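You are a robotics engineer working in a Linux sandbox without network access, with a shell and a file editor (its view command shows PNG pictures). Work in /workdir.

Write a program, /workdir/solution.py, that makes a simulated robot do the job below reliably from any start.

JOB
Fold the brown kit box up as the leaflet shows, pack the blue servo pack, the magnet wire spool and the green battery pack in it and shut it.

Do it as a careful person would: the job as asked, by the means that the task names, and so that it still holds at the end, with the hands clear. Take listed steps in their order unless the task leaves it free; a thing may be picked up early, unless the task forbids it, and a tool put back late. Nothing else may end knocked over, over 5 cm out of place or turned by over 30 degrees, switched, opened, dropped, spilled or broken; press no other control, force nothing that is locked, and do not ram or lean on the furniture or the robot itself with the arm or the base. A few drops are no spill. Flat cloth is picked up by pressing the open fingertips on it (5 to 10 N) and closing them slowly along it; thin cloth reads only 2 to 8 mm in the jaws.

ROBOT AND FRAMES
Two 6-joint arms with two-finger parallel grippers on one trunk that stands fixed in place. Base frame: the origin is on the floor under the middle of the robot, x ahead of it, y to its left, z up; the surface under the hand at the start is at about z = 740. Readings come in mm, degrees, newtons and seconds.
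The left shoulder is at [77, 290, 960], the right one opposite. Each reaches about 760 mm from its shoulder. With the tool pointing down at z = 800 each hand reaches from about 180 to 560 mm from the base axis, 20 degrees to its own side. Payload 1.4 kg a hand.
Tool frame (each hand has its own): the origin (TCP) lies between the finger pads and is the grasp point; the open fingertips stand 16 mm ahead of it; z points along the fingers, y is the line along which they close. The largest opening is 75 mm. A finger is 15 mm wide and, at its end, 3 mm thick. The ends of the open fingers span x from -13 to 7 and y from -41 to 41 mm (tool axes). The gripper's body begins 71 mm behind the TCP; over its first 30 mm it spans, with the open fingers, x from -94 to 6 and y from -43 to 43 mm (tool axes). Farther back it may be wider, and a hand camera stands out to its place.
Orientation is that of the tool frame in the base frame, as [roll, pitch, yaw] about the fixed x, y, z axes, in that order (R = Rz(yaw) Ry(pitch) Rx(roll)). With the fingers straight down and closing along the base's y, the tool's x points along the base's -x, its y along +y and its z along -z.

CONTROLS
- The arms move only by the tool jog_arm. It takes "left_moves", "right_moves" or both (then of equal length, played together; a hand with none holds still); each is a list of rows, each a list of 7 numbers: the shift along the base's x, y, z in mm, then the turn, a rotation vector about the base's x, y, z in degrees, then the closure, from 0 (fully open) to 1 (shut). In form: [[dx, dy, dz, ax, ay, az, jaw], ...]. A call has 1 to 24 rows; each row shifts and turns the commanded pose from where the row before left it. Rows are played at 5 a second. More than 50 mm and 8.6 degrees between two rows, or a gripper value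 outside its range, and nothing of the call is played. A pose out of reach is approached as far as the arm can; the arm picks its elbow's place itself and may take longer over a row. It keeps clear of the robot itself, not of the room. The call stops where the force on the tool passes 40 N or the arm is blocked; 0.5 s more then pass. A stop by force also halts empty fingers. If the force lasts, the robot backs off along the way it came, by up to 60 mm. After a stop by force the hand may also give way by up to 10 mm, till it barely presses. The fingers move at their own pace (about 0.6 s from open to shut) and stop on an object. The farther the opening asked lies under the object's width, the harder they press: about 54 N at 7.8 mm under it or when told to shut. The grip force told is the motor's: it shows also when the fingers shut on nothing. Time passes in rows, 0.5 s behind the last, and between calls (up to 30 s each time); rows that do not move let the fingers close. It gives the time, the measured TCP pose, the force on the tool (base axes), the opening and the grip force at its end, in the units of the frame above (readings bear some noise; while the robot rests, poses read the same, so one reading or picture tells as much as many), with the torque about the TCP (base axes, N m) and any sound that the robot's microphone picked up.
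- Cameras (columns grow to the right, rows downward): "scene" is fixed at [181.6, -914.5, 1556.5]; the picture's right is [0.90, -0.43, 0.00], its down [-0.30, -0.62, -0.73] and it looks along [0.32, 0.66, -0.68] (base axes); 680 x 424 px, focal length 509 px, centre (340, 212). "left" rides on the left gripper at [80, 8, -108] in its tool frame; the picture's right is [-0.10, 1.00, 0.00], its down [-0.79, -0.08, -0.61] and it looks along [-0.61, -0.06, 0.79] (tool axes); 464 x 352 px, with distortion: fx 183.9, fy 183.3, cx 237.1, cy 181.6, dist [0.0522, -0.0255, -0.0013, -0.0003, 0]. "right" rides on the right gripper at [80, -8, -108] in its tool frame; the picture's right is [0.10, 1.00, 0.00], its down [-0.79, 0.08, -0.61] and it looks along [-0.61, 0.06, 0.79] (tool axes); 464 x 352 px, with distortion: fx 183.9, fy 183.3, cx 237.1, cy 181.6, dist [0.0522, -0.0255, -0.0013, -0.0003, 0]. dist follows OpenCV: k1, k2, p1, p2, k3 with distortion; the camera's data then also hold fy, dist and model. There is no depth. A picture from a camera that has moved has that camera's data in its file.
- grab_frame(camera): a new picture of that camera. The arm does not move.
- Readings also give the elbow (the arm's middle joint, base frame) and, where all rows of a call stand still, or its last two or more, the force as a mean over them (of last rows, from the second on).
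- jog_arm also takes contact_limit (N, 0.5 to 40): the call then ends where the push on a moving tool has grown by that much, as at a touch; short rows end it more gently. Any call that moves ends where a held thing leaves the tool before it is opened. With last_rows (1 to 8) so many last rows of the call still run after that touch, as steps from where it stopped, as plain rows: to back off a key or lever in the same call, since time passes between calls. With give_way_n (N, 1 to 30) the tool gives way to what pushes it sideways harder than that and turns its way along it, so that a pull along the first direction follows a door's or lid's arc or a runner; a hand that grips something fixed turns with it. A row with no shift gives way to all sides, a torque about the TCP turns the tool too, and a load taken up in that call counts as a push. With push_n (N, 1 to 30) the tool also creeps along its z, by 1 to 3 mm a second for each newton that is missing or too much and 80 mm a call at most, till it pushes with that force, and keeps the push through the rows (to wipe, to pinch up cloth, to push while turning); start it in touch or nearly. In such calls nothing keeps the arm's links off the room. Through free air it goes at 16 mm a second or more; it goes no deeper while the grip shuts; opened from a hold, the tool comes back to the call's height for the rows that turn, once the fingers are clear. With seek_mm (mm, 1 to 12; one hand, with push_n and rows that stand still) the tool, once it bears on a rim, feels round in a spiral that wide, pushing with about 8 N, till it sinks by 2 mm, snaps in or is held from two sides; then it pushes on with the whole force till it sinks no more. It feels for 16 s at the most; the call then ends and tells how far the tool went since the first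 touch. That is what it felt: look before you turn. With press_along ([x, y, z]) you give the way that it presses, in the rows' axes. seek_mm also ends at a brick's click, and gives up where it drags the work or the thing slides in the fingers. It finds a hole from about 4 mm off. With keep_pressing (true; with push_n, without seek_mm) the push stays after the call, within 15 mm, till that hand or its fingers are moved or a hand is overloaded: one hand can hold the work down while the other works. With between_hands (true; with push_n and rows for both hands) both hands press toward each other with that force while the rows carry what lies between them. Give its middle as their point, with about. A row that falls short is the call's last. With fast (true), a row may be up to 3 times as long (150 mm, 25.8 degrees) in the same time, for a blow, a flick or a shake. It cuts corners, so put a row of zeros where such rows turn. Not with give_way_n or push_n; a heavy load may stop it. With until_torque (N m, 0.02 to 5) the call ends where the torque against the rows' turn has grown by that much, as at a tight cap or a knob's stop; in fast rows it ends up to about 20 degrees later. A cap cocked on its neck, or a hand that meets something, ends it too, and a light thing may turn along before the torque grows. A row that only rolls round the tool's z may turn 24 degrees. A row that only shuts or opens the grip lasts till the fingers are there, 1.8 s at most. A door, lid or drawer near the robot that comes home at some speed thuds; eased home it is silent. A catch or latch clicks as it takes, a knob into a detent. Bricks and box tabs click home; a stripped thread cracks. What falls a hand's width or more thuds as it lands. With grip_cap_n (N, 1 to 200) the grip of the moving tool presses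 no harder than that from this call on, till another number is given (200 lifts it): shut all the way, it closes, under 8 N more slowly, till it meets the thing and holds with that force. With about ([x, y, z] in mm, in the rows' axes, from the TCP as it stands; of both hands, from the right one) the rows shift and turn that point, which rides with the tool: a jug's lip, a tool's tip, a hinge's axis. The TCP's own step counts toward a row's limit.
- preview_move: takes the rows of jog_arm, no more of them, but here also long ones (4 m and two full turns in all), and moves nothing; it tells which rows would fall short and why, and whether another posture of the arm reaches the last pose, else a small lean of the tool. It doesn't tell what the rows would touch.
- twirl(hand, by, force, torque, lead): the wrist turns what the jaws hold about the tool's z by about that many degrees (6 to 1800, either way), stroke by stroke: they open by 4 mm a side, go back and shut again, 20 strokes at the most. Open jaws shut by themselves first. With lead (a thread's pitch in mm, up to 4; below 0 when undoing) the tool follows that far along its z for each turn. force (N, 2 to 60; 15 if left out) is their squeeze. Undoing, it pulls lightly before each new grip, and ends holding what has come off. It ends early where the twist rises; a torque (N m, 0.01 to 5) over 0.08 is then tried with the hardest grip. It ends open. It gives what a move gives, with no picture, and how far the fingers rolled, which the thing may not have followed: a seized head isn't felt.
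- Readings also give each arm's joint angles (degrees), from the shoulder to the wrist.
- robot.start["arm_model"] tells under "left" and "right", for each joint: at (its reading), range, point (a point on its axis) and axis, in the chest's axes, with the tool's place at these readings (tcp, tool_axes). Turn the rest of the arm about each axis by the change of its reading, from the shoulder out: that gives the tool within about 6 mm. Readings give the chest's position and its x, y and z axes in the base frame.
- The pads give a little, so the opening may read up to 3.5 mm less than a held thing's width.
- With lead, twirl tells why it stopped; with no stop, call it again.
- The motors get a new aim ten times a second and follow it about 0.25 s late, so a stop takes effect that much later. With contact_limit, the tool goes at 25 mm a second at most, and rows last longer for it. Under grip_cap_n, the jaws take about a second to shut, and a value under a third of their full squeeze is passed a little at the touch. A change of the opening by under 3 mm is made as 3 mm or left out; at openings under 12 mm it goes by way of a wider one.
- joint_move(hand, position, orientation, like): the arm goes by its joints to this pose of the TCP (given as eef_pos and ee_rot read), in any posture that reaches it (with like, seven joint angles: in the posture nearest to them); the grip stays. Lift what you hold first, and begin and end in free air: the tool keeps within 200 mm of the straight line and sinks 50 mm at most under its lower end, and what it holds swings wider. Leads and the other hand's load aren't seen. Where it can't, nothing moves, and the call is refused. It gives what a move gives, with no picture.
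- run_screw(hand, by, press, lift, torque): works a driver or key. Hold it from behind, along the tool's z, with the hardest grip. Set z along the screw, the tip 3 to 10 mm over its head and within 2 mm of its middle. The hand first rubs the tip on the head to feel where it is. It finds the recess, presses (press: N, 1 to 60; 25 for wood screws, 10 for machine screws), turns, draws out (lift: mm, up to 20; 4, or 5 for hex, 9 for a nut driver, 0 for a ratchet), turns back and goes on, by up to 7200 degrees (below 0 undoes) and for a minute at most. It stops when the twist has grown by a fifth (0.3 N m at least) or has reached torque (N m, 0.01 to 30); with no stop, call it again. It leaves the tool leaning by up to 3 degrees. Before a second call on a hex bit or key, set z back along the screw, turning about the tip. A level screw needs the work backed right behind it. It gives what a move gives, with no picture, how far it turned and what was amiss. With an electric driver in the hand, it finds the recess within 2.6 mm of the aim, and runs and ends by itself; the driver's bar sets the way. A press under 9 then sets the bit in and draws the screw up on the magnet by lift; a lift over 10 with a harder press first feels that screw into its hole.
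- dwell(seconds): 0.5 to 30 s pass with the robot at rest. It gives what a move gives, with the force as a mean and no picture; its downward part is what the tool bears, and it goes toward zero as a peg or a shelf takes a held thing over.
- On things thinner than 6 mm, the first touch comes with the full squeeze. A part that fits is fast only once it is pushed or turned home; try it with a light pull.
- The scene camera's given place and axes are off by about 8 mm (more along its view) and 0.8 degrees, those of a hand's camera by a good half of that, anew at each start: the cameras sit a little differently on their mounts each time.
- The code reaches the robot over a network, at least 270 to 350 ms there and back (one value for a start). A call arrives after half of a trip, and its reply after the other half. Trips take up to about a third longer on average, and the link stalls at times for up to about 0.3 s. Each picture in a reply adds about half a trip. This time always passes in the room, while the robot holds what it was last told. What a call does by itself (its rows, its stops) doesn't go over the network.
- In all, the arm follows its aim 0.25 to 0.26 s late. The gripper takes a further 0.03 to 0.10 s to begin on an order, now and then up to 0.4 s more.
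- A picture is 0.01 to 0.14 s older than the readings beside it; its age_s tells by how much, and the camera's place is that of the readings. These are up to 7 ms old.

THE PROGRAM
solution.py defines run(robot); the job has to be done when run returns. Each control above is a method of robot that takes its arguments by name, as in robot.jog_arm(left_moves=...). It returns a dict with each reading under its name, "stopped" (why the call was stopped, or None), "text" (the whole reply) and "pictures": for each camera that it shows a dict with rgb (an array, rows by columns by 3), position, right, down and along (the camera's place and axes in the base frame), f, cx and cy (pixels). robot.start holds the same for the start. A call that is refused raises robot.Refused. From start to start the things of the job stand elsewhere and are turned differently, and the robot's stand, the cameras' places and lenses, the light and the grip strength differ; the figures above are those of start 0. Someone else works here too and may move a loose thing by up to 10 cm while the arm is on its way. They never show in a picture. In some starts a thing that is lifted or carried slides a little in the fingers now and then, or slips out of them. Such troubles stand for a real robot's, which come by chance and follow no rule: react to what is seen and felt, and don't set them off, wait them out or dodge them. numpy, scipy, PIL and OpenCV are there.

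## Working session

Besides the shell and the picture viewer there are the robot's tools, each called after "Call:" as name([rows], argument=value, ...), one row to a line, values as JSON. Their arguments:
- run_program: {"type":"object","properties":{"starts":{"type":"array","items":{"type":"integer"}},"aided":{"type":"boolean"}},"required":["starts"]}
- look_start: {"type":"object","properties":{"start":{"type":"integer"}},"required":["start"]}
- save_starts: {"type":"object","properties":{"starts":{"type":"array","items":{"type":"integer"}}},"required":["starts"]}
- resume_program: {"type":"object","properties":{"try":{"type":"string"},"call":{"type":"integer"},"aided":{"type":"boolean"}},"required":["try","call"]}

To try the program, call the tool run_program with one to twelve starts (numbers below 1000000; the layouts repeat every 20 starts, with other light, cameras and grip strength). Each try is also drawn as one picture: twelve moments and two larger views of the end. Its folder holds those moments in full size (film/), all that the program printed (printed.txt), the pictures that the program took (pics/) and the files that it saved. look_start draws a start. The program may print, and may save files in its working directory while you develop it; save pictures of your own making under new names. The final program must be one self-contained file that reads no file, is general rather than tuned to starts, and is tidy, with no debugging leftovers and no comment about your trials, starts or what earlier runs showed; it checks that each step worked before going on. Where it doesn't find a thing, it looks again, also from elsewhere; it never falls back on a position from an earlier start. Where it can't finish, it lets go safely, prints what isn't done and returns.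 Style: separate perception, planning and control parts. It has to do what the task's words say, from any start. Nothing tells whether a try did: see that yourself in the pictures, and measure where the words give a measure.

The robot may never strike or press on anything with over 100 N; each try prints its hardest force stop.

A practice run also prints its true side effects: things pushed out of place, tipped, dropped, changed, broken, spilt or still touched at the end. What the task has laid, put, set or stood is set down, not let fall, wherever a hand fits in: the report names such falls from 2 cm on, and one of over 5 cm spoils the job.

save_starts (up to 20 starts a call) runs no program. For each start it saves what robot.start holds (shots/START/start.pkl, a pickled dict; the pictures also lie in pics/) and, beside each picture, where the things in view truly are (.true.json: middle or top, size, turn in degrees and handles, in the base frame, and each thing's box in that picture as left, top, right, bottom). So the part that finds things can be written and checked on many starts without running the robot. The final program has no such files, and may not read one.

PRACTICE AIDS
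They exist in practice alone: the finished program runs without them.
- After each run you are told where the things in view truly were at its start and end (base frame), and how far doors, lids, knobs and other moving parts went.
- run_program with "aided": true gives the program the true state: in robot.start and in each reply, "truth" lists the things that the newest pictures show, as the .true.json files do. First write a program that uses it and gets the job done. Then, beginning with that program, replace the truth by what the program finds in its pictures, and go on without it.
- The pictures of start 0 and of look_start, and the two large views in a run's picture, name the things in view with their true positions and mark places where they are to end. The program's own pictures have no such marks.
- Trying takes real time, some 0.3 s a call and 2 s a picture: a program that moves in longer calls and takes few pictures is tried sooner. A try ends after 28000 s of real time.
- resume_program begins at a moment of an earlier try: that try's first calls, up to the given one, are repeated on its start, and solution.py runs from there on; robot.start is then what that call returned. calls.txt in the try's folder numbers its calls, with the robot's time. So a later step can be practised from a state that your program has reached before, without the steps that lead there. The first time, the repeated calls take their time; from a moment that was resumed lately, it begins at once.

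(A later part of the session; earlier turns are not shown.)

```bash
cd /workdir; python dev/rp.py 084 22 196 226 fw,wt,iw,nfe,ffe | cut -c1-220; for d in runs/083_* runs/084_*; do r=${d#runs/}; R=${r%%_*}; S=${r##*start}; echo -n "$R $S: "; python dev/lv.py $R $S 2>/dev/null | grep "PEEL_F\|RAISE_F\|HOOK_F\|TUCK_F\|clicked" | python3 -c "
import sys,re
o=[]
for l in sys.stdin:
    k=l.split()[1][:2]
    g=lambda n:(re.findall(n+r' (-?\d+)(?:/(-?\d+))?',l) or [('','')])[-1]
    o.append(k+('(%s/%s %s/%s %s/%s)'%(*g('fw'),*g('wt'),*g('iw')) if k in('HO','RA') else l.split()[2][0] if k=='cl' else ''))
print(' '.join(o))
"; done
```

```text
196 l n4 [5 128 106][6 147 88] z[-0 -42] w26/0 G0 F[-5 -1 1] (426,50,-8) iw=67 wt=1 fw=21 ffe=85  
198 l n8 [-6 107 16][-6 107 16] z[-2 -44] w0/0 G32 F[3 2 -1] (426,50,-8) wt=1 fw=36 iw=67 nfe=86 ffe=85  
199 l n2 [-6 107 16][-6 107 16] z[-2 -44] w0/0 G31 F[-1 2 -1] (426,50,-8) wt=1 fw=37 iw=67 nfe=86 ffe=85  
200 l n2 [-6 107 16][-6 107 16] z[-2 -44] w0/0 G32 F[-1 1 -0] (426,50,-8) wt=1 fw=37 iw=67 nfe=86 ffe=85  
201 l n2 [-6 107 17][-6 107 17] z[-2 -44] w0/0 G32 F[4 3 -2] (426,50,-8) wt=1 fw=37 iw=67 nfe=86 ffe=85  
202 l n2 [-6 102 24][-6 102 24] z[-2 -44] w0/0 G31 F[4 3 -2] (426,50,-8) wt=1 fw=44 iw=67 nfe=86 ffe=85  
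203 l n2 [-5 97 29][-5 97 29] z[-2 -44] w0/0 G32 F[4 3 -2] (426,50,-8) wt=1 fw=50 iw=67 nfe=86 ffe=85  
204 l n2 [-4 91 36][-4 91 36] z[-1 -44] w0/0 G32 F[4 3 -2] (426,50,-8) wt=1 fw=53 iw=67 nfe=86 ffe=85  
205 l n2 [-3 84 36][-3 84 36] z[-1 -44] w0/0 G32 F[5 4 -2] (426,50,-8) fw=54 wt=1 iw=67 nfe=86 ffe=85  
206 l n2 [-3 79 37][-3 79 37] z[-1 -44] w0/0 G32 F[6 4 -2] (426,49,-8) fw=52 wt=1 iw=67 nfe=86 ffe=85  
207 l n2 [-3 77 37][-3 77 37] z[-1 -44] w0/0 G32 F[5 5 -2] (426,49,-8) fw=52 wt=1 iw=67 nfe=86 ffe=85  
208 l n8 [2 126 50][2 126 50] z[-0 -42] w0/0 G32 F[-1 0 -2] (426,50,-8) iw=67 wt=1 fw=26 ffe=85 nfe=86  
210 l n4 [4 138 103][4 138 103] z[0 -42] w0/0 G32 F[0 -0 -1] (426,50,-8) iw=67 wt=1 fw=26 ffe=85  
212 l n8 [-6 107 19][-6 107 19] z[-2 -44] w0/0 G31 F[4 3 -3] (426,50,-8) wt=1 fw=39 iw=67 nfe=86 ffe=85  
213 l n2 [-5 106 18][-5 106 18] z[-1 -44] w0/0 G32 F[5 2 -3] (426,50,-8) wt=1 fw=39 iw=67 nfe=86 ffe=85  
214 l n2 [-5 107 18][-5 107 18] z[-1 -44] w0/0 G31 F[4 2 -2] (426,50,-8) wt=1 fw=39 iw=67 nfe=86 ffe=85  
215 l n2 [-5 106 22][-5 106 22] z[-1 -44] w0/0 G31 F[3 2 -1] (426,50,-8) wt=1 fw=38 iw=67 nfe=86 ffe=85  
216 l n2 [-4 103 28][-4 103 28] z[-1 -44] w0/0 G32 F[3 3 -2] (426,50,-8) wt=1 fw=41 iw=67 nfe=86 ffe=85  
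217 l n2 [-4 99 32][-4 99 32] z[-1 -44] w0/0 G32 F[4 2 -3] (426,50,-8) wt=1 fw=46 iw=67 nfe=86 ffe=85  
218 l n2 [-3 93 38][-3 93 38] z[-1 -44] w0/0 G32 F[4 4 -1] (426,50,-8) wt=1 fw=53 iw=67 nfe=86 ffe=85  
219 l n2 [-3 87 37][-3 87 37] z[-1 -44] w0/0 G32 F[4 3 -2] (426,49,-8) wt=1 fw=53 iw=67 nfe=86 ffe=85  
220 l n2 [-3 81 36][-3 81 36] z[-1 -44] w0/0 G32 F[3 3 -2] (426,49,-8) fw=53 wt=1 iw=66 nfe=86 ffe=85  
221 l n2 [-3 77 36][-3 77 36] z[-1 -44] w0/0 G31 F[4 5 -1] (426,49,-8) fw=52 wt=1 iw=66 nfe=86 ffe=85  
222 l n8 [2 129 58][2 129 58] z[-0 -42] w0/0 G32 F[0 -1 -2] (426,50,-8) iw=66 wt=1 fw=26 ffe=85 nfe=86  
224 l n4 [2 140 99][2 140 99] z[0 -42] w0/0 G32 F[1 -1 -1] (426,50,-8) iw=66 wt=1 fw=26 ffe=85  
226 l n8 [-6 107 17][-6 107 17] z[-2 -44] w0/0 G32 F[5 3 -2] (426,50,-8) wt=1 fw=37 iw=66 nfe=86 ffe=85  
083 0: PE RA(42/39 -2/1 -1/1) HO(14/16 7/1 71/68) RA(25/24 4/1 68/68) TU TU TU
083 1: PE RA(42/42 1/1 1/1) HO(17/16 8/1 65/72) RA(45/43 9/1 71/72) TU TU TU TU TU
083 10: PE RA(42/42 1/1 1/1) HO(17/16 8/1 65/72) RA(45/43 9/1 71/72) TU TU TU TU TU
083 13: PE RA(12/11 -3/0 -3/0) RA(13/12 -4/0 -4/0) RA(41/39 -4/1 -3/1) HO(17/17 7/ 66/) RA(44/44 4/ 68/) TU
083 15: PE RA(44/43 -1/1 -1/1) HO(12/15 4/ 69/67) RA(45/44 2/1 67/67) TU TU
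083 16: PE RA(42/42 0/1 0/1) HO(17/18 2/ 61/) TU TU TU TU TU
083 17: PE RA(42/40 -0/1 -0/1) HO(14/15 4/ 68/) TU TU TU TU TU TU TU TU TU TU TU TU
083 18: PE RA(41/41 0/1 0/1) HO(17/15 7/1 66/70) RA(46/44 5/0 67/70) TU TU
083 19: PE RA(40/42 2/1 2/1) HO(18/17 5/ 64/) RA(23/25 9/1 71/68) RA(23/25 7/1 69/68) TU TU
083 3: PE RA(42/40 2/1 3/1) HO(17/14 7/ 67/68) TU TU TU
083 6: PE RA(44/41 -0/1 -0/1) HO(15/15 3/ 64/) TU TU TU TU
083 9: PE PE PE PE PE PE RA(41/38 -6/1 -3/1) RA(44/43 -6/1 -3/1) HO(17/18 7/1 66/67) TU TU TU TU
084 22: PE RA(42/41 -0/1 -0/1) HO(23/21 3/ 59/) RA(24/26 9/1 70/67) RA(23/26 9/1 71/66) RA(24/26 5/1 67/68) RA(25/26 8/1 70/67) RA(23/26 6/1 71/66) RA(24/26 5/1 70/68) TU clT TU TU TU
084 24: PE RA(40/40 1/1 1/1) HO(12/15 2/1 63/68) RA(27/28 4/1 66/69) TU clT TU TU
084 25: PE RA(41/39 -1/1 -0/1) HO(22/20 5/ 63/) RA(40/40 4/1 65/66) TU clT TU
084 27: PE RA(42/39 2/1 2/1) HO(19/18 6/ 65/) RA(25/27 5/1 70/67) TU clT TU
084 28: PE RA(42/41 -0/1 0/1) HO(18/16 3/ 61/66) TU clT TU
084 29: PE RA(44/41 -1/1 -2/1) HO(19/19 7/1 68/67) RA(43/44 5/1 66/67) TU clT TU TU
084 30: PE RA(41/41 1/1 1/1) HO(15/23 8/ 73/66) RA(43/50 7/ 71/) TU clT TU TU TU
084 31: PE RA(41/41 1/1 2/1) HO(16/18 4/1 66/67) TU clT TU
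084 33: 
084 34: PE RA(42/41 0/1 0/1) HO(19/20 2/ 59/65) TU clT
084 36: PE RA(43/41 -1/1 -1/1) HO(15/14 4/1 65/70) TU clT TU
084 37: PE RA(42/41 -1/1 -1/1) HO(17/18 2/ 61/) TU clT TU
```

```bash
cd /workdir; for a in "28 118 128" "31 90 99" "31 180 189" "31 390 399" "34 78 86" "34 96 104" "37 82 90" "37 140 149"; do set -- $a; echo "== $a"; python dev/lv.py 084 $1 $(($2-6)) $3 | cut -c1-260; python dev/rp.py 084 $1 $2 $3 fs,ns,fwg,nwg,ffe,nfe | cut -c1-200; done
```

```text
== 28 118 128
 <37 42 37 n2> |l ns 80/82 nfe -4/-4 nbe -5/-5(8) |l nbe -4/-5(8)
120 P near side l 180 -11 10 r18 <49 53 48 n2>
126 STOP ('stopped in row 1 (left hand): the force on the tool passed its limit at 40 N (the readings are from after th
126 LETGO
119 l n4 [-76 13 71][-150 12 71] z[0 -10] w75/75 G0 F[4 -0 -2] (382,88,-12) ns=82 nfe=-4 fs=83 ffe=-8  
121 l n11 [-51 10 3][-125 11 15] z[-9 -10] w75/75 G0 F[-2 2 21] (382,88,-12) ns=82 nfe=-4 fs=83 ffe=-8  
122 l n10 [-47 9 3][-121 10 15] z[-9 -11] w75/75 G0 F[-1 0 21] (382,88,-12) ns=82 nfe=-4 fs=83 ffe=-8  
123 l n5 [-45 11 4][-102 11 13] z[-9 -10] w57/58 G0 F[-7 -0 16] (382,88,-12) ns=90 nfe=-4 fs=83 ffe=-8  
124 l n3 [-46 11 4][-96 11 12] z[-9 -10] w51/52 G0 F[-5 -0 16] (382,88,-12) ns=98 nfe=-4 fs=83 ffe=-8  
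125 l n24 [-47 10 4][-61 10 18] z[-43 -10] w19/17 G12 F[-19 1 25] (382,88,-12) ns=152 nfe=-36 fs=83 ffe=-8  
126 l n13 [-49 8 9][-69 8 28] z[-42 -12] w27/62 G0 F[6 -0 5] (392,84,-13) ns=141 nfe=-19 fs=83 ffe=-8  row 1 (left hand): the force on the tool passed i
127 l n11 [-67 17 90][-107 12 105] z[-20 -6] w44/43 G0 F[4 0 0] (408,79,-15) ns=87 nfe=-17 fs=83 ffe=-8  
128 l n18 [-117 -34 96][-147 34 97] z[1 1] w75/75 G0 F[5 -2 -1] (408,79,-15) ns=87 nfe=-17 fs=83 nwg=0  
== 31 90 99

84 P near side l 180 -21 8 r22 <12 17 13 n3> |l ns 22/23(6) |l ns 21/23
95 P near side l 180 -14 9 r21 <20 20 16>
97 STOP ('stopped in row 2 (left hand): the force on the tool passed its limit at 40 N (the readings are from after th
97 LETGO
90 l n13 [-66 23 73][-137 23 67] z[5 -7] w71/71 G0 F[1 -0 -1] (368,99,-12) ns=23 nfe=1 fs=84 ffe=-6  
92 l n18 [-102 -34 99][-129 36 97] z[-0 -2] w75/75 G0 F[-2 2 -0] (368,99,-12) ns=23 nfe=1 fs=84 nwg=0  
94 l n18 [-67 15 68][-142 15 66] z[2 -8] w75/75 G0 F[3 -2 -1] (368,99,-12) ns=23 nfe=1 fs=84 ffe=-6  
96 l n10 [-74 19 -1][-149 18 -2] z[1 -8] w75/75 G0 F[-5 3 30] (370,98,-12) ns=23 nfe=1 fs=84 ffe=-6  
97 l n5 [-70 19 5][-141 17 3] z[2 -9] w71/56 G0 F[-2 1 9] (369,98,-12) ns=23 nfe=1 fs=84 ffe=-6  row 2 (left hand): the force on the tool passed i
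98 l n11 [-72 23 89][-147 21 90] z[-1 -3] w75/75 G0 F[-0 1 -2] (375,96,-13) ns=23 nfe=1 fs=84 ffe=-6  
99 l n11 [-101 -30 102][-130 39 105] z[-1 1] w75/75 G0 F[-3 1 -0] (375,96,-13) ns=23 nfe=1 fs=84 nwg=0  
== 31 180 189
 |l ffe 85/86
175 station (322,99,4) -> (353,114,3) 6>24 1s
179 TOW  l ['far side', (86.0), 180] -0 0 r24 |l fs 86/85
186 PRESS_DOWN  r -180 -0 -2 3 0 1 r24
187 STOP ('stopped in row 6 (right hand): the force on the tool passed its limit at 40 N (the readings are from after t
187 LETGO
180 l n10 [76 4 28][84 4 28] z[-1 -0] w8/0 G0 F[2 -1 -1] (327,95,3) fs=84 ffe=86 ns=84 fwg=0  
181 l n6 [79 8 31][81 8 31] z[-1 -0] w2/0 G26 F[-5 3 0] (353,108,2) fs=88 ffe=86 ns=84 fwg=0  
182 l n12 [63 7 75][97 8 75] z[-0 -1] w34/33 G0 F[-1 1 -2] (359,107,2) fs=85 ffe=86 ns=84  
184 l n17 [-70 202 170][-67 277 170] z[-1 0] w75/75 G0 F[3 -0 1] (359,107,2) nfe=-6 ffe=86 ns=84  
185 r n12 [-4 -175 71][-4 -175 71] z[-1 -1] w0/0 G46 F[-5 -3 -1] (359,107,2) fwg=0 nwg=0 fs=85 ns=84  
187 r n6 [-3 -175 5][-3 -175 5] z[-1 -1] w0/0 G0 F[0 -1 -1] (359,106,2) fwg=0 nwg=0 fs=85 ns=84  row 6 (right hand): the force on the tool passed 
188 r n11 [0 -186 83][-1 -170 83] z[-0 -1] w16/16 G0 F[-1 1 -1] (358,108,2) fwg=0 nwg=0 nfe=-6 fs=85  
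189 r n8 [-66 -52 125][-92 18 125] z[-0 0] w74/75 G0 F[-6 -7 -1] (358,108,2) ns=84 nfe=-6 ffe=86 fs=85  
== 31 390 399
 |r fwg 5/6(4)
384 station (346,148,10) -> (355,144,-17) 8>24 2s
387 TOW  l ['far side', (90.0), 180] -0 0 r24
394 P far wing r 0 -2 -2 r24 <12 12 13>
397 STOP ('stopped in row 9 (right hand): the force on the tool passed its limit at 40 N (the readings are from after t
397 LETGO
390 l n12 [63 2 74][95 2 74] z[0 -0] w32/32 G0 F[1 -1 -1] (362,142,-17) fs=89 ffe=90 nfe=90 ns=90  
392 l n22 [-123 136 168][-145 208 169] z[-0 0] w75/75 G0 F[3 1 0] (362,142,-17) nfe=90 ns=90 ffe=90  
393 r n13 [126 -202 72][51 -203 71] z[0 -2] w75/75 G0 F[-3 -4 0] (362,142,-17) fwg=6 nwg=98 nfe=90 fs=89  
395 r n10 [126 -207 -1][63 -208 2] z[-2 -3] w63/64 G0 F[1 2 20] (362,142,-17) fwg=6 nwg=98 nfe=90 fs=89  
396 r n5 [111 -206 -0][61 -206 2] z[-3 -2] w50/48 G7 F[6 2 17] (364,142,-17) fwg=7 nwg=98 nfe=90 fs=89  
397 r n9 [101 -204 34][75 -205 7] z[47 -1] w37/37 G0 F[-2 -0 3] (362,145,-19) fwg=22 nwg=98 nfe=90 fs=89  row 9 (right hand): the force on the tool passed 
398 r n11 [107 -203 104][58 -203 84] z[22 0] w53/53 G0 F[-0 -0 -2] (361,146,-19) fwg=22 nwg=98 nfe=90 fs=89  
399 r n10 [69 -209 98][23 -268 101] z[-1 -2] w75/75 G0 F[1 3 -1] (361,146,-19) fwg=22 nwg=98 nfe=90  
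== 34 78 86
 |l fs 87/88 ffe -9/-12(11) fbe -13/-12
74 station (276,105,27) -> (371,94,-7) -22>16 3s |l ffe -12/-12(5)
76 TOW  l ['far side', (87.0), 180] -0 0 r24 |l fs 93/88 ffe -15/-12(4)
83 P near side l 180 -31 9 r20
84 STOP ('stopped in row 6 (left hand): the force on the tool passed its limit at 40 N (the readings are from after th
84 LETGO
78 l n19 [81 -10 37][83 -10 37] z[-1 -0] w2/0 G25 F[-5 4 0] (373,98,-5) fs=89 ffe=-12 fwg=0 ns=0  
79 l n12 [64 -7 74][97 -7 74] z[-1 0] w33/33 G0 F[0 1 -3] (373,99,-6) fs=88 ffe=-12 fwg=0 ns=0  
81 l n24 [-66 27 71][-141 28 66] z[4 -8] w75/75 G0 F[2 -1 -1] (373,99,-6) ns=0 nfe=0 fs=88 ffe=-12  
82 l n1 [-65 27 71][-140 28 66] z[4 -8] w75/75 G0 F[2 -1 -1] (373,99,-6) ns=0 nfe=0 fs=88 ffe=-12  
84 l n10 [-82 30 5][-154 31 2] z[2 -8] w72/72 G0 F[1 1 4] (373,99,-6) ns=0 nfe=0 fs=88 ffe=-12  row 6 (left hand): the force on the tool passed i
85 l n11 [-79 33 88][-154 35 85] z[2 -3] w75/75 G0 F[0 1 -2] (373,99,-6) ns=0 nfe=0 fs=88 ffe=-12  
86 l n18 [-95 -36 104][-121 34 104] z[0 0] w75/75 G0 F[-2 1 -1] (373,99,-6) ns=0 nfe=0 fs=88 nwg=0  
== 34 96 104
 <12 17 12 n3> |l ns 14/9(9) |l ns 9/9
100 P near side l 180 -43 8 r22
102 STOP ('stopped in row 8 (left hand): the force on the tool passed its limit at 40 N (the readings are from after th
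102 LETGO
97 l n18 [-99 -35 104][-124 35 104] z[-0 0] w75/75 G0 F[-3 3 -1] (372,99,-5) ns=9 nfe=0 fs=87 nwg=0  
99 l n18 [-66 38 73][-141 39 73] z[0 -8] w75/75 G0 F[3 -1 -2] (372,99,-5) ns=9 nfe=0 fs=87 ffe=-12  
101 l n10 [-75 45 1][-150 45 0] z[1 -8] w75/75 G0 F[-3 1 25] (372,99,-5) nfe=0 ns=9 fs=87 ffe=-12  
102 l n10 [-63 40 4][-138 39 2] z[2 -9] w75/75 G0 F[1 2 4] (374,98,-6) nfe=0 ns=9 fs=87 ffe=-12  row 8 (left hand): the force on the tool passed i
103 l n10 [-62 42 88][-137 42 86] z[2 -4] w75/75 G0 F[1 1 -2] (374,98,-6) nfe=0 ns=9 fs=87 ffe=-12  
104 l n18 [-98 -40 106][-125 31 106] z[-0 -0] w75/75 G0 F[-4 2 0] (374,98,-6) ns=9 nfe=0 fs=87 nwg=0  
== 37 82 90

76 P near side l 180 -37 6 r23 <12 15 18 n3> |l ns 8/0(9) |l ns 4/0
87 P near side l 180 -45 9 r18
88 STOP ('stopped in row 10 (left hand): the force on the tool passed its limit at 51 N (the readings are from after t
88 LETGO
82 l n13 [-61 39 79][-134 38 66] z[10 -5] w75/75 G0 F[2 1 -1] (372,94,-5) ns=0 nfe=1 fs=83 ffe=-4  
84 l n18 [-101 -31 98][-128 39 95] z[1 -2] w75/75 G0 F[-3 2 -0] (372,94,-5) ns=0 nfe=1 fs=83 nwg=0  
86 l n18 [-73 51 66][-148 50 63] z[2 -7] w75/75 G0 F[3 -2 -0] (372,94,-5) nfe=1 ns=0 fs=83 ffe=-4  
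88 l n10 [-87 53 6][-159 51 5] z[1 -9] w72/72 G0 F[-1 1 6] (372,94,-5) nfe=1 ns=0 ffe=-4 fs=83  row 10 (left hand): the force on the tool passed 
89 l n10 [-81 60 92][-156 58 92] z[0 -3] w75/75 G0 F[1 1 -2] (372,93,-5) nfe=1 ns=0 ffe=-4 fs=83  
90 l n18 [-97 -26 105][-126 43 107] z[-0 2] w75/75 G0 F[-4 4 -1] (372,93,-5) ns=0 nfe=1 fs=83 ffe=-4  
== 37 140 149
 |l ns 33/32
137 P near side l 0 1 0 r24 <24 29 24 n2> |l ns 62/62
145 P near side l 0 1 0 r24 <39 39 37>
147 STOP ('stopped in row 5 (left hand): the force on the tool passed its limit at 40 N (the readings are from after th
147 LETGO
140 l n5 [-122 3 3][-63 4 3] z[-1 0] w60/59 G0 F[-5 2 19] (378,109,21) ns=46 nfe=1 fs=83 nwg=0  
141 l n9 [-78 5 20][-61 5 3] z[-45 -3] w24/27 G0 F[-4 2 15] (378,109,21) ns=126 nfe=1 fs=83 ffe=-4  
142 l n13 [-124 -1 74][-59 1 74] z[-1 -1] w65/65 G0 F[1 1 -3] (377,110,21) ns=62 nfe=1 fs=83  
144 l n3 [-147 3 70][-73 5 70] z[-0 0] w75/75 G0 F[1 -5 -1] (377,110,21) ns=62 nfe=1 fs=83 nwg=0  
146 l n10 [-125 4 7][-50 6 2] z[-4 -0] w75/75 G0 F[-2 2 21] (377,110,21) ns=62 nfe=1 fs=83 nwg=0  
147 l n5 [-111 5 8][-49 7 5] z[-3 1] w62/57 G0 F[-1 0 4] (377,109,21) ns=65 nfe=1 fs=83 ffe=-4  row 5 (left hand): the force on the tool passed i
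148 l n10 [-113 1 88][-39 3 85] z[-2 0] w74/75 G0 F[1 -0 -2] (378,109,21) ns=62 nfe=1 fs=83  
149 l n11 [-103 -33 104][-79 38 104] z[-1 1] w74/75 G0 F[1 -3 -1] (378,109,21) ns=62 nfe=1 fs=83  
```

```bash
cd /workdir; for a in "29 178 321" "29 455 580" "30 450 616" "25 416 463" "31 485 520" "22 467 506"; do set -- $a; echo "== $a"; python dev/lv.py 084 $1 $2 $3 | cut -c1-230 | grep -v "^[0-9]* load"; done
```

```text
== 29 178 321

178 == snapshot 2
178 station (362,43,4) -> (406,31,-12) -37>19 5s
180 TOW  l ['near side', (84.0), 0] 0 0 r24 |l ns 85/85
187 PRESS_DOWN  r -30 -20 0 -17 -22 -12 r21
190 PEEL_FRONT  l 0 -0 -0 r24 |l fw 7/8 wt -1/-0(5) iw -1/-0(5)
193 station (407,42,-12) -> (406,31,-12) -0>19 4s |l wt -1/-0(5) iw -1/-0(5)
197 TOW  l ['near side', (86.0), 0] -0 0 r24 |l wt -1/-0(5) iw -1/-0(5) ns 84/85 |r wt 0/-0(4) iw 0(4)
205 PRESS_DOWN  r -30 10 -7 159 -1 -14 r18 |l wt -1/-0 iw -1/-0(4)
208 RAISE_FRONT  l 0 5 3 r17 |l fw 44/41 wt -1/1(4) iw -2/1(4)
218 station (409,37,-11) -> (406,31,-12) 10>19 5s |l wt -1/1(4) iw -2/1(4)
223 TOW  l ['near side', (85.0), 0] -0 0 r24 |l wt -1/1(4) iw -2/1(4) ns 84/85
227 station (406,37,-12) -> (406,31,-12) 9>19 5s |l wt -1/1(4) iw -2/1(4)
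229 TOW  l ['near side', (84.0), 0] -0 0 r24 |l wt -1/1(4) iw -2/1(4) ns 85/85 |l wt -2/1 iw -1/1(4)
235 HOOK_FRONT  l 0 -0 -1 r24 |l fw 19/19 wt 7/1(7) iw 68/67(7)
240 station (414,43,-9) -> (411,30,-11) 2>20 4s |l wt 7/1(7) iw 68/67(7)
242 TOW  l ['near side', (86.0), 0] -0 0 r24 |l wt 7/1(7) iw 68/67(7) ns 85/85 |r wt 4(6) iw 64(6)
249 PRESS_DOWN  r -180 3 -1 14 -0 -1 r24 |l wt 7/1(4) iw 68/67(4)
252 station (413,41,-10) -> (411,30,-11) 2>20 5s |l wt 7/1(4) iw 68/67(4)
256 TOW  l ['near side', (85.0), 0] -0 0 r24 |l wt 7/1(4) iw 68/67(4) ns 85/85 |r wt 7/1(4) iw 68/67(4)
263 PRESS_DOWN  r -30 -8 -7 -57 -10 2 r14 |l wt 7/1 iw 70/67
266 RAISE_FRONT  l 0 -10 -3 r23 |l m0.49/52 NONET(422,39,-10) fw 42/44(14) wt 7/1(5) iw 70/66(5) |l fw 43/44 wt 5/1(4) iw 66/67(4)
280 station (418,39,-10) -> (411,30,-11) 4>20 5s
285 TOW  l ['near side', (85.0), 0] -0 0 r24 |l ns 84/85
292 PRESS_DOWN  r -180 3 -1 14 -0 -1 r24
295 TUCK_FRONT  l 0 -0 -0 r23
315 SQUEEZE_FRONT  l 0 -0 -0 r23
316 squeezed True n1 w8.4 [-51.  69.  23.]
316 PRESS_HOME  l 0 -0 -0 r23 32
317 NOTE [('heard', 'click, click')]
318 clicked True
321 == snapshot 3
== 29 455 580

455 == snapshot 5
457 parts l blue (666,130,-100) T(665,133,76) magn (668,40,-30) T(665,46,168) gree (655,-113,-61) T(652,-102,120)
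457 PICK_UP blue servo pack l [90, 90] 41 -0 -0 5 3 -5 r24 66
463 SET_DOWN  l [90, 90] 41 -0 -0 5 3 -5 r24
467 parts l blue (511,169,73) T(510,170,72)
469 parts l blue (506,175,73) T(510,170,72) magn (659,61,37) T(665,46,168) gree - T(652,-102,120)
469 PICK_UP blue servo pack l [0, 0] 11 -1 1 -0 4 -2 r14 44
476 SET_DOWN  l [0, 0] 11 -1 1 -0 4 -2 r14
480 inside blue (-25,-34,-1) fit 0.65 T(-26,-34,-3)
480 == snapshot 6
482 parts l magn (670,39,-68) T(665,46,168) gree (656,-120,-62) T(652,-102,120)
482 PICK_UP magnet wire spool l [0, 0] 41 -0 -59 -2 -0 -59 r8 48
491 SET_DOWN  l [0, 0] 41 -0 -59 -2 -0 -59 r8
495 inside magn (41,5,-49) fit 0.90 T(40,6,132)
495 == snapshot 7
499 parts r gree (653,-98,-61) T(652,-102,120)
499 PICK_UP green battery pack r [90, 90] 40 0 0 2 1 -35 r24 60
505 SET_DOWN  r [90, 90] 40 0 0 2 1 -35 r24
509 parts r gree (516,-169,-97) T(515,-165,85)
511 parts r gree (507,-165,-96) T(515,-165,85)
511 PICK_UP green battery pack r [180, 0] 2 0 1 0 -2 -2 r14 32
518 SET_DOWN  r [180, 0] 2 0 1 0 -2 -2 r14
522 inside gree (-29,22,-182) fit 0.88 T(-31,23,-1)
522 == snapshot 8
527 LOWER_LID  r 0 1 -2 r24 |r lid 61/62 flap 68/68
535 landing 84
535 DRAW_FLAP  r 0 1 -2 r24 52 |r lid 77/77 flap 86/84
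542 landing 69
542 TUCK_FLAP  r 0 1 -2 r24 52 8
544 landing 68
544 TUCK_FLAP  r 0 1 -2 r24 52 15 |r flap 77/98(10)
546 landing 76
546 DRAW_FLAP  r 0 1 -2 r24 56 |r lid 89/92 flap 70/88
553 landing 81
553 DRAW_FLAP  r 0 1 -2 r24 60 |r lid 90/95 flap 67/85
560 landing 82
560 DRAW_FLAP  r 0 1 -2 r24 62 |r lid 91/95 flap 66/85
567 landing 82
567 DRAW_FLAP  r 0 1 -2 r24 62 |r lid 90/95 flap 67/85
574 landing 82
574 LEAVE_LID  r 0 1 -2 r24 |r bw 89/88 lid 86/95 flap 90/85(0)
576 == snapshot 9
578 end nbe=89 bw=88 fbe=90 lid=95 nwg=96 ns=90 fwg=97 cpu 154
== 30 450 616

450 == snapshot 5
456 parts l blue (633,37,-14) T(636,32,-15) magn (655,-119,15) T(649,-117,-42) gree (634,-208,-66) T(628,-201,113)
456 PICK_UP blue servo pack l [0, 0] 39 0 -2 10 15 18 r24 44
462 parts l blue (638,34,-14) T(636,32,-15) magn (661,-127,19) T(649,-117,-42) gree (640,-219,-67) T(628,-201,113)
462 PICK_UP blue servo pack l [0, 0] 44 1 1 32 6 1 r24 44
468 SET_DOWN  l [0, 0] 44 1 1 32 6 1 r24
472 parts l blue (520,100,-13) T(521,99,-14)
477 parts l blue (515,105,-13) T(521,99,-14) magn - T(649,-117,-42) gree (633,-197,-65) T(628,-201,113)
477 PICK_UP blue servo pack l [0, 0] 11 -1 -1 0 3 -2 r13 44
485 SET_DOWN  l [0, 0] 11 -1 -1 0 3 -2 r13
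489 inside blue (-24,-30,-1) fit 0.71 T(-26,-31,-2)
489 == snapshot 6
492 parts r magn (651,-104,46) T(649,-117,-42) gree (630,-191,-65) T(628,-201,113)
492 PICK_UP magnet wire spool r [0, 0] 39 -1 10 0 0 -38 r9 48
498 parts r magn (600,-79,-72) T(598,-92,-39) gree (632,-193,-68) T(628,-201,113)
500 parts r magn (597,-78,-100) T(598,-92,-39) gree (629,-190,-68) T(628,-201,113)
500 PICK_UP magnet wire spool r [0, 0] 30 -0 119 1 -1 -10 r19 48
507 SET_DOWN  r [0, 0] 30 -0 119 1 -1 -10 r19
511 inside magn (31,-0,-37) fit 0.81 T(31,0,-95)
511 == snapshot 7
513 parts r gree (628,-193,-66) T(628,-201,113)
513 PICK_UP green battery pack r [90, 90] 31 -1 0 14 9 21 r24 60
519 SET_DOWN  r [90, 90] 31 -1 0 14 9 21 r24
523 parts r gree (524,-226,-48) T(522,-231,132)
525 parts r gree - T(522,-231,132)
529 parts l gree - T(522,-231,132)
532 parts l gree - T(522,-231,132)
535 parts l gree - T(522,-231,132)
539 parts l gree - T(522,-231,132)
543 parts r gree - T(522,-231,132)
546 parts r gree - T(522,-231,132)
549 parts r gree - T(522,-231,132)
553 parts r gree (521,-230,-51) T(522,-231,132)
555 parts r gree (517,-226,-48) T(522,-231,132)
555 PICK_UP green battery pack r [0, 0] -4 2 1 -0 -1 -2 r10 32
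560 NOTE [('right hand out of reach, approached as far as the arm can', 'row 5 (row 5: joint 4 at its end (1 is at the shoulder); short by
566 SET_DOWN  r [0, 0] -4 2 1 -0 -1 -2 r10
570 inside gree (-31,26,-3) fit 0.92 T(-34,28,-183)
570 == snapshot 8
570 station (341,38,4) -> (337,-67,1) 1>24 1s |l m0.66/61 (342,34,3)T(350,31,3) 
573 TOW  l ['front wall', (90.0), 180] -0 0 r24 |l m0.67/70 (339,-65,1)T(346,-67,0) wt 86/78(0) iw 93/101(0) |r wt 86/78(0) iw 93/101(0)
583 LOWER_LID  r 0 1 -2 r24 |r wt 86/78(0) iw 93/101(0) lid 64/63 flap 64/65
591 landing 85
591 DRAW_FLAP  r 0 1 -2 r24 52 |r wt 86/78(0) iw 93/101(0) lid 77/77 flap 78/83
598 landing 74
598 TUCK_FLAP  r 0 1 -2 r24 52 13 |r wt 86/78(0) iw 93/101(0)
600 landing 74
600 TUCK_FLAP  r 0 1 -2 r24 52 26 |r wt 86/78(0) iw 93/101(0) flap 76/116
602 landing 77
602 DRAW_FLAP  r 0 1 -2 r24 56 |r wt 86/78(0) iw 93/101(0) lid 85/86 flap 99/92
609 landing 61
609 TUCK_FLAP  r 0 1 -2 r24 56 5 |r wt 86/78(0) iw 93/101(0)
611 landing 63
611 PRESS_LID  r 0 1 -2 r24
612 LEAVE_LID  r 0 1 -2 r24 |r wt 86/78(0) bw 89/88 lid 86/94 flap 90/86(0)
614 == snapshot 9
616 end nbe=89 bw=88 fbe=89 lid=94 nwg=88 ns=90 fwg=91 fs=90 cpu 121
== 25 416 463

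416 inside magn (33,-0,-3) fit 0.80 T(32,2,-49)
416 == snapshot 7
418 parts r gree (578,-169,-28) T(569,-163,154)
418 PICK_UP green battery pack r [0, 0] 15 -3 1 0 -0 3 r2 32
425 SET_DOWN  r [0, 0] 15 -3 1 0 -0 3 r2
427 NOTE [('right hand out of reach, approached as far as the arm can', "row 3 (row 3: the arm would meet the robot's body; short by 7.0 mm
428 STOP ('the part has come down on something',)
428 LETGO
430 SET_DOWN  r [0, 0] 15 -3 1 0 -0 3 r2
434 parts r gree (581,-171,-28) T(570,-164,153)
440 parts r gree (581,-171,-28) T(570,-164,153)
440 PICK_UP green battery pack r [0, 0] 26 2 -1 16 21 -12 r24 32
446 SET_DOWN  r [0, 0] 26 2 -1 16 21 -12 r24
450 parts r gree (532,-179,-40) T(520,-170,141)
452 parts r gree (530,-179,-40) T(520,-170,141)
452 PICK_UP green battery pack r [0, 0] 6 1 -2 0 1 1 r6 32
459 SET_DOWN  r [0, 0] 6 1 -2 0 1 1 r6
463 inside gree (-29,26,2) fit 0.90 T(-32,28,-177)
463 == snapshot 8
== 31 485 520

485 inside magn (32,6,-23) fit 0.83 T(30,7,56)
485 == snapshot 7
488 parts r gree (550,-55,-91) T(553,-61,89)
488 PICK_UP green battery pack r [0, 0] -9 -2 -1 -1 1 -6 r6 32
494 parts r gree (622,2,-90) T(625,-3,89)
497 parts l gree (638,5,91) T(625,-3,89)
497 PICK_UP green battery pack l [90, 90] 48 0 1 -2 2 2 r24 60
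503 SET_DOWN  l [90, 90] 48 0 1 -2 2 2 r24
507 parts l gree (466,84,93) T(460,79,90)
509 parts l gree (457,83,91) T(460,79,90)
509 PICK_UP green battery pack l [180, 0] 1 1 0 0 1 -3 r7 32
516 SET_DOWN  l [180, 0] 1 1 0 0 1 -3 r7
520 inside gree (-32,26,-184) fit 0.84 T(-35,27,176)
520 == snapshot 8
== 22 467 506
 |r wt 86/78(0) iw 93/101(0)
467 inside gree (-32,28,6) fit 0.94 T(-35,29,-174)
467 == snapshot 8 |r wt 86/78(0) iw 93/101(0)
473 LOWER_LID  r 0 1 -2 r24 |r wt 86/78(0) iw 93/101(0) lid 63/64 flap 68/68
481 landing 84
481 DRAW_FLAP  r 0 1 -2 r24 52 |r wt 86/78(0) iw 93/101(0) lid 75/77 flap 80/84
488 landing 74
488 TUCK_FLAP  r 0 1 -2 r24 52 13 |r wt 86/78(0) iw 93/101(0)
490 landing 74
490 TUCK_FLAP  r 0 1 -2 r24 52 26 |r wt 86/78(0) iw 93/101(0) flap 75/112
492 landing 78
492 DRAW_FLAP  r 0 1 -2 r24 56 |r wt 86/78(0) iw 93/101(0) lid 89/92 flap 82/88(10)
499 landing 74
499 TUCK_FLAP  r 0 1 -2 r24 56 13 |r wt 86/78(0) iw 93/102(0) flap 93/85(4)
501 landing 66
501 PRESS_LID  r 0 1 -2 r24
502 LEAVE_LID  r 0 1 -2 r24 |r wt 86/77(0) iw 93/102(0) bw 89/88 lid 86/95 flap 90(0)
504 == snapshot 9
506 end bw=88 nbe=89 fbe=89 lid=95 nwg=96 ns=90 fwg=97 cpu 106
```

```bash
cd /workdir; for S in 22 24 25 27 28 29 30 31 34 36 37; do n=$(python dev/lv.py 084 $S | grep PRESS_HOME | tail -1 | cut -d' ' -f1); echo "== $S"; python dev/rp.py 084 $S $((n)) $((n+3)) fw,wt,iw | cut -c1-170; done; sed -n 1,230p src/f1_ctrl.py
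```

```text
== 22
313 l n7 [-52 66 18][-52 75 18] z[-4 0] w9/0 G54 F[0 0 10] (426,49,-8) iw=127 fw=91 wt=50  
314 l n24 [-56 67 19][-56 76 19] z[-24 0] w9/14 G10 F[-0 -0 5] (426,49,-8) iw=100 fw=90 wt=80 click, click row 20 (left hand): the arm was blocked; the comm
315 l n17 [-56 56 97][-55 124 82] z[-5 -12] w70/70 G0 F[2 -1 -2] (423,39,-8) wt=78 fw=90 iw=100  
== 24
254 l n7 [-61 63 5][-61 72 4] z[-0 -1] w8/0 G41 F[2 -3 3] (359,-37,-20) fw=91 iw=122 wt=57  
255 l n24 [-70 58 1][-70 72 1] z[-21 -1] w14/14 G1 F[2 0 28] (373,-38,-23) iw=90 fw=90 wt=90 click, click 
256 l n20 [-72 38 104][-76 106 89] z[1 -12] w70/70 G0 F[1 -0 -2] (373,-38,-23) wt=89 fw=89 iw=90  
== 25
249 l n7 [-46 67 14][-46 75 14] z[-0 0] w8/0 G44 F[1 -1 7] (378,0,-18) iw=124 fw=91 wt=55  
250 l n24 [-50 64 19][-50 78 19] z[-23 -0] w14/14 G0 F[3 -1 5] (381,0,-19) fw=89 iw=89 wt=90 click, click row 21 (left hand): the arm was blocked (hand on 
251 l n18 [-54 48 99][-56 117 86] z[-1 -11] w70/70 G0 F[0 0 -2] (381,0,-19) wt=89 fw=89 iw=90  
== 27
232 l n7 [-58 63 17][-58 72 17] z[-0 0] w8/0 G39 F[-1 1 7] (359,-34,-22) iw=123 fw=91 wt=56  
233 l n24 [-68 61 11][-69 75 11] z[-25 -1] w14/14 G0 F[-0 -1 29] (360,-34,-22) fw=90 iw=92 wt=88 click, click 
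234 l n20 [-59 44 105][-61 112 91] z[0 -12] w70/70 G0 F[-1 -0 -2] (360,-34,-22) wt=87 fw=89 iw=92  
== 28
252 l n3 [-65 66 25][-65 74 25] z[-2 1] w8/0 G28 F[1 1 12] (354,57,-21) iw=121 wt=58 fw=91  
253 l n24 [-72 60 19][-72 74 19] z[-26 0] w14/14 G0 F[-0 1 26] (354,57,-21) fw=90 iw=92 wt=88 click, click 
254 l n18 [-62 39 109][-61 107 94] z[-1 -12] w70/70 G0 F[-1 0 -2] (354,57,-21) wt=87 iw=92 fw=89  
== 29
316 l n3 [-59 68 23][-59 76 23] z[0 1] w8/0 G30 F[1 -3 7] (420,38,-11) iw=121 wt=58 fw=91  
317 l n24 [-68 65 14][-68 79 14] z[-25 1] w14/14 G0 F[2 -1 27] (420,38,-10) fw=90 iw=92 wt=87 click, click 
318 l n20 [-56 47 110][-55 116 97] z[1 -11] w71/70 G0 F[-1 -0 -2] (420,38,-10) wt=88 fw=89 iw=91  
== 30
307 l n7 [-44 70 34][-45 80 34] z[2 2] w10/0 G54 F[3 -3 7] (413,-85,26) wt=48 iw=126 fw=91  
308 l n24 [-56 72 16][-56 87 17] z[-25 2] w14/14 G0 F[1 2 22] (413,-85,26) fw=90 iw=98 wt=81 click, click 
309 l n20 [-56 46 121][-57 115 108] z[0 -11] w70/70 G0 F[0 -6 -0] (413,-85,26) wt=82 iw=98 fw=90  
== 31
283 l n7 [-66 70 6][-66 79 6] z[-1 -1] w8/0 G42 F[-0 -1 4] (409,96,-17) fw=91 iw=122 wt=57  
284 l n24 [-76 63 5][-77 77 4] z[-22 -2] w14/14 G1 F[-1 1 30] (422,95,-20) iw=92 fw=90 wt=89 click, click 
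285 l n18 [-78 45 104][-83 113 89] z[0 -12] w70/70 G0 F[0 -0 -1] (422,95,-20) wt=87 fw=89 iw=92  
== 34
284 l n7 [-52 63 16][-52 71 16] z[0 0] w8/0 G43 F[-0 -0 7] (418,91,-8) iw=123 fw=91 wt=56  
285 l n24 [-62 61 12][-62 75 12] z[-25 0] w14/14 G0 F[-0 0 30] (418,91,-8) fw=90 iw=88 wt=91 click, click 
286 l n18 [-52 44 103][-52 112 88] z[-0 -12] w70/70 G0 F[0 -0 -2] (418,91,-8) wt=90 fw=89 iw=89  
== 36
243 l n7 [-61 72 18][-61 80 18] z[0 -0] w8/0 G55 F[-0 -0 0] (400,96,-18) iw=123 fw=91 wt=56  
244 l n24 [-70 67 13][-70 81 12] z[-25 -1] w14/14 G0 F[-2 1 29] (401,96,-19) fw=90 iw=94 wt=87 click, click 
245 l n18 [-63 50 104][-64 119 89] z[0 -12] w70/70 G0 F[-1 -1 -3] (401,96,-19) wt=86 fw=89 iw=93  
== 37
294 l n3 [-61 72 24][-61 81 24] z[-4 0] w9/0 G27 F[-0 0 8] (414,49,-11) iw=124 wt=53 fw=91  
295 l n24 [-71 68 11][-71 82 11] z[-25 -0] w14/14 G0 F[1 -0 29] (414,49,-11) fw=90 iw=93 wt=88 click, click 
296 l n18 [-58 47 105][-59 116 90] z[-4 -12] w70/70 G0 F[1 -1 -2] (414,49,-11) wt=88 fw=89 iw=91  

# =====================================================================================================
# Control: soft arms that are steered by a place and a force
# =====================================================================================================

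SHORTFALL_LIMIT = 15.0


class Stopped(Exception):
    """The robot ended a move early or could not follow it."""


class Arm:
    """Collects the rows of one arm.  Places, axes and forces are given in self.frame, the box frame as this
    arm's own camera last saw it.  The aim is set off from the goal by what friction and the force take."""

    def __init__(self, rig, chain):
        self.rig, self.chain, self.hand, self.nominal = rig, chain, chain.hand, Chain(chain.hand)
        self.frame, self.point, self.gap = BASE, FINGERTIP, FULL_GAP
        self.load = NOTHING
        self.lag_up, self.lag_down = JOINT_FRICTION.copy(), -JOINT_FRICTION
        self.take_up()
        self.unsure = True

    def take_up(self, command=None):
        """Start anew from the measured pose.  The command is the robot's commanded pose, in its own reckoning."""
        self.q = self.read_joints()
        self.position, self.axes = self.chain.tcp(self.q)
        self.command = command or read_pose(self.rig.reading, self.hand)
        self.lag = self.nominal.joints(*self.command) - self.q
        self.force, self.torque, self.rows, self.unsure = ZERO, ZERO, [], False
        self.aim = (*self.command, self.closure)

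    def read_joints(self):
        return self.nominal.joints(*read_pose(self.rig.reading, self.hand))

    def measured(self):
        return self.chain.tcp(self.read_joints())

    @property
    def balls(self):
        return self.chain.balls(self.q)

    @property
    def outlines(self):
        """Its balls as the arm is meant to stand, as it stands and as it is aimed."""
        return self.chain.balls(np.stack([self.q, self.read_joints(), self.nominal.joints(*self.command)])[:, None])

    @property
    def tip(self):
        position, axes = self.measured()
        return self.frame.from_base(position + axes @ self.point)

    @property
    def attitude(self):
        return self.frame.axes.T @ self.measured()[1]

    @property
    def goal(self):
        return self.frame.from_base(self.position + self.axes @ self.point)

    @property
    def width(self):
        return self.rig.reading[self.hand + "_gripper_width"]

    @property
    def closure(self):
        return 1.0 if len(self.load) else np.clip(1 - self.gap / FULL_GAP, 0, 1)

    @property
    def felt(self):
        return self.frame.axes.T @ vec(*self.rig.reading[self.hand + "_contact_force"])

    def move(self, place=None, axes=None, force=None, gap=None, point=None, torque=None, rows=None, step=25.0):
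        """Take the working point straight to a place while all else (the torque is in N mm) changes evenly."""
        start = (self.position + self.axes @ self.point, self.force, self.torque, self.point, self.gap)
        end = (None if place is None else self.frame.to_base(place), None if force is None else self.frame.axes @ force,
               None if torque is None else self.frame.axes @ torque, point, gap)
        change = [0 * a if b is None else b - a for a, b in zip(start, end)]
        axes0, spin = self.axes, ZERO if axes is None else turn_of(self.frame.axes @ axes @ self.axes.T)
        rows = rows or int(np.ceil(max(norm(change[0]) / step, norm(spin) / 6, norm(change[1]) / 8, 1)))
        for share in np.arange(1, rows + 1) / rows:
            place, self.force, self.torque, self.point, self.gap = (a + share * b for a, b in zip(start, change))
            self.axes = turn(spin, share) @ axes0
            self.position = place - self.axes @ self.point
            self.add_row(self.chain.joints(self.position, self.axes))
        return self

    def go(self, pose, **options):
        return self.move(pose.place, pose.axes, **{"force": pose.push, "gap": pose.gap, "point": pose.point, **options})

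    def jaws(self, gap):
        """From the next row on, ask for this opening."""
        self.gap = float(np.clip(gap, 0, FULL_GAP))
        return self

    def shift(self, way, **options):
        return self.move(self.goal + way, **options)

    def glide(self, route):
        """Pass through postures at an even pace."""
        route = np.vstack([self.q, route])
        steps = np.maximum(norm(np.diff(self.chain.tcp(route)[0], axis=0)) / 32, np.abs(np.diff(route, axis=0)).max(-1) / 7.5)
        way = np.r_[0, np.cumsum(steps + 1e-6)]
        for along in np.linspace(0, way[-1], int(way[-1]) + 2)[1:]:
            self.add_row(vec(*[np.interp(along, way, joint) for joint in route.T]))
        self.position, self.axes = self.chain.tcp(self.q)
        return self

    def wait(self, rows):
        return self.move(rows=rows)

    def add_row(self, q):
        self.lag = np.clip(self.lag + 6 * (q - self.q), self.lag_down, self.lag_up)
        self.q = q
        push = self.chain.deflection(q, self.position + self.axes @ self.point, self.force, self.torque)
        lead = norm(self.chain.tcp(q + self.lag + push)[0] - self.chain.tcp(q)[0])
        self.aim = (*self.nominal.tcp(q + self.lag + push * min(1, MOST_LEAD / (lead + 1))), self.closure)
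        self.rows.append(self.aim)

    def learn_friction(self):
        """After a free move, fit the allowance for friction and sag to where the joints came to rest.  A greater miss
        than they can cause means that the robot's command isn't what it is taken to be."""
        self.unsure = norm(self.tip - self.goal) > SHORTFALL_LIMIT
        if self.unsure:
            return
        lag = self.q + self.lag - self.read_joints()
        up, down = self.lag >= self.lag_up - 1e-6, self.lag <= self.lag_down + 1e-6
        miss = np.clip(np.where(up, lag - self.lag_up, np.where(down, lag - self.lag_down, 0)), -1, 1)
        self.lag_down = self.lag_down + np.where(down, 0.7, 0.25) * miss
        self.lag_up = np.maximum(self.lag_up + np.where(up, 0.7, 0.25) * miss, self.lag_down + 0.2)


class Rig:
    """The two arms and their link to the robot."""

    def __init__(self, robot, chains):
        self.robot, self.reading, self.clicks = robot, robot.start, 0
        self.arms = {hand: Arm(self, chain) for hand, chain in chains.items()}

    def __getitem__(self, hand):
        return self.arms[hand]

    def call(self, control, **arguments):
        try:
            self.reading = control(**arguments)
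        except self.robot.Refused as refusal:
            for arm in self.arms.values():
                arm.unsure = True
            raise Stopped(str(refusal)) from refusal
        self.clicks += str(self.reading.get("heard")).count("click")

    def play(self, settle=False, **options):
        """Send the collected rows; with settle, the arms end at rest in free air."""
        arms = [arm for arm in self.arms.values() if arm.rows]
        count = max([len(arm.rows) + 2 * settle for arm in arms], default=0)
        aims = [{arm.hand: arm.rows[min(k, len(arm.rows) - 1)] for arm in arms} for k in range(count)]
        for arm in arms:
            arm.rows = []
        while aims:
            moves, reached = self.cut_rows(aims)
            self.call(self.robot.jog_arm, **{hand + "_moves": rows for hand, rows in moves.items()}, **options)
            aims = self.after_stop(aims, reached) if self.reading["stopped"] else aims[reached[-1] + 1:]
            for arm in arms:
                self.check_reach(arm)
        for arm in arms:
            if settle and not arm.force.any() and not arm.unsure:
                arm.learn_friction()

    def after_stop(self, aims, reached):
        """A stop sets the commands of both arms back to where they stand.  Card that slips along the fingers makes
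        the robot stop as if it had lost a thing; for that case, this gives the aims that are still to be sent."""
        stop = self.reading["stopped"]
        if "left the tool" not in stop or any(len(arm.load) for arm in self.arms.values()):
            for arm in self.arms.values():
                arm.take_up()
            raise Stopped(stop)
        for arm in self.arms.values():
            arm.command = read_pose(self.reading, arm.hand)
        row = re.search(r"row (\d+)", stop)
        standing = {hand: arm.aim for hand, arm in self.arms.items()}
        return [{**standing, **aim} for aim in aims[reached[int(row.group(1)) - 1 if row else -1]:]]

    def cut_rows(self, aims):
        """The rows of one call, and for each row the number of the aim that it leads to."""
        moves, reached = {hand: [] for hand in aims[0]}, []
        for k, aim in enumerate(aims):
            steps = {hand: (position - self[hand].command[0], turn_of(axes @ self[hand].command[1].T), closure)
                     for hand, (position, axes, closure) in aim.items()}
            parts = int(np.ceil(max(1, *[max(norm(way) / 49, norm(spin) / 8.5) for way, spin, _ in steps.values()])))
            if len(reached) + parts > 24:
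                break
            reached += [k] * parts
            for hand, (way, spin, closure) in steps.items():
                moves[hand] += [[float(v) for v in (*way / parts, *spin / parts, closure)]] * parts
                self[hand].command = aim[hand][:2]
        return moves, reached

    def check_reach(self, arm):
        notes = [str(note) for key, note in self.reading.items() if key.startswith(arm.hand + " hand out of reach")]
        if notes:
            arm.unsure = True
            if max(map(float, re.findall(r"short by ([\d.]+) mm", notes[0])), default=0) > SHORTFALL_LIMIT:
                raise Stopped("the %s hand fell short: %s" % (arm.hand, notes[0]))

    def pin_command(self, arm):
        """Make the robot's commanded pose known again; the arm has to be in free air."""
        position, axes = read_pose(self.reading, arm.hand)
        position = position + 5 * Z
        orientation = Rotation.from_matrix(axes).as_euler("xyz", degrees=True)
        self.call(self.robot.joint_move, hand=arm.hand, position=position.tolist(), orientation=orientation.tolist())
        arm.take_up((position, axes))

    def travel(self, arm, pose, slabs):
        """Carry a hand through free air to a pose in its frame, over the slabs and around the other arm."""
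        if arm.unsure:
            self.pin_command(arm)
        goal, reach = arm.chain.solve(*pose.tool(arm.frame))
        site = Site({arm.hand: arm.chain}, arm.frame, slabs)
        outline = np.vstack([finger_outline(pose.gap), arm.load])
        route = plan_route(site, arm.hand, arm.q, goal, self[other_hand(arm.hand)].balls, outline)
        if reach < LEAST_ROOM - 10 or route is None:
            raise Stopped("the %s hand finds no way to its place" % arm.hand)
        arm.point, arm.gap = pose.point, pose.gap
        arm.glide(route)
        self.play(settle=True)
        if arm.unsure:
            self.pin_command(arm)
            arm.glide(goal)
            self.play(settle=True)
```

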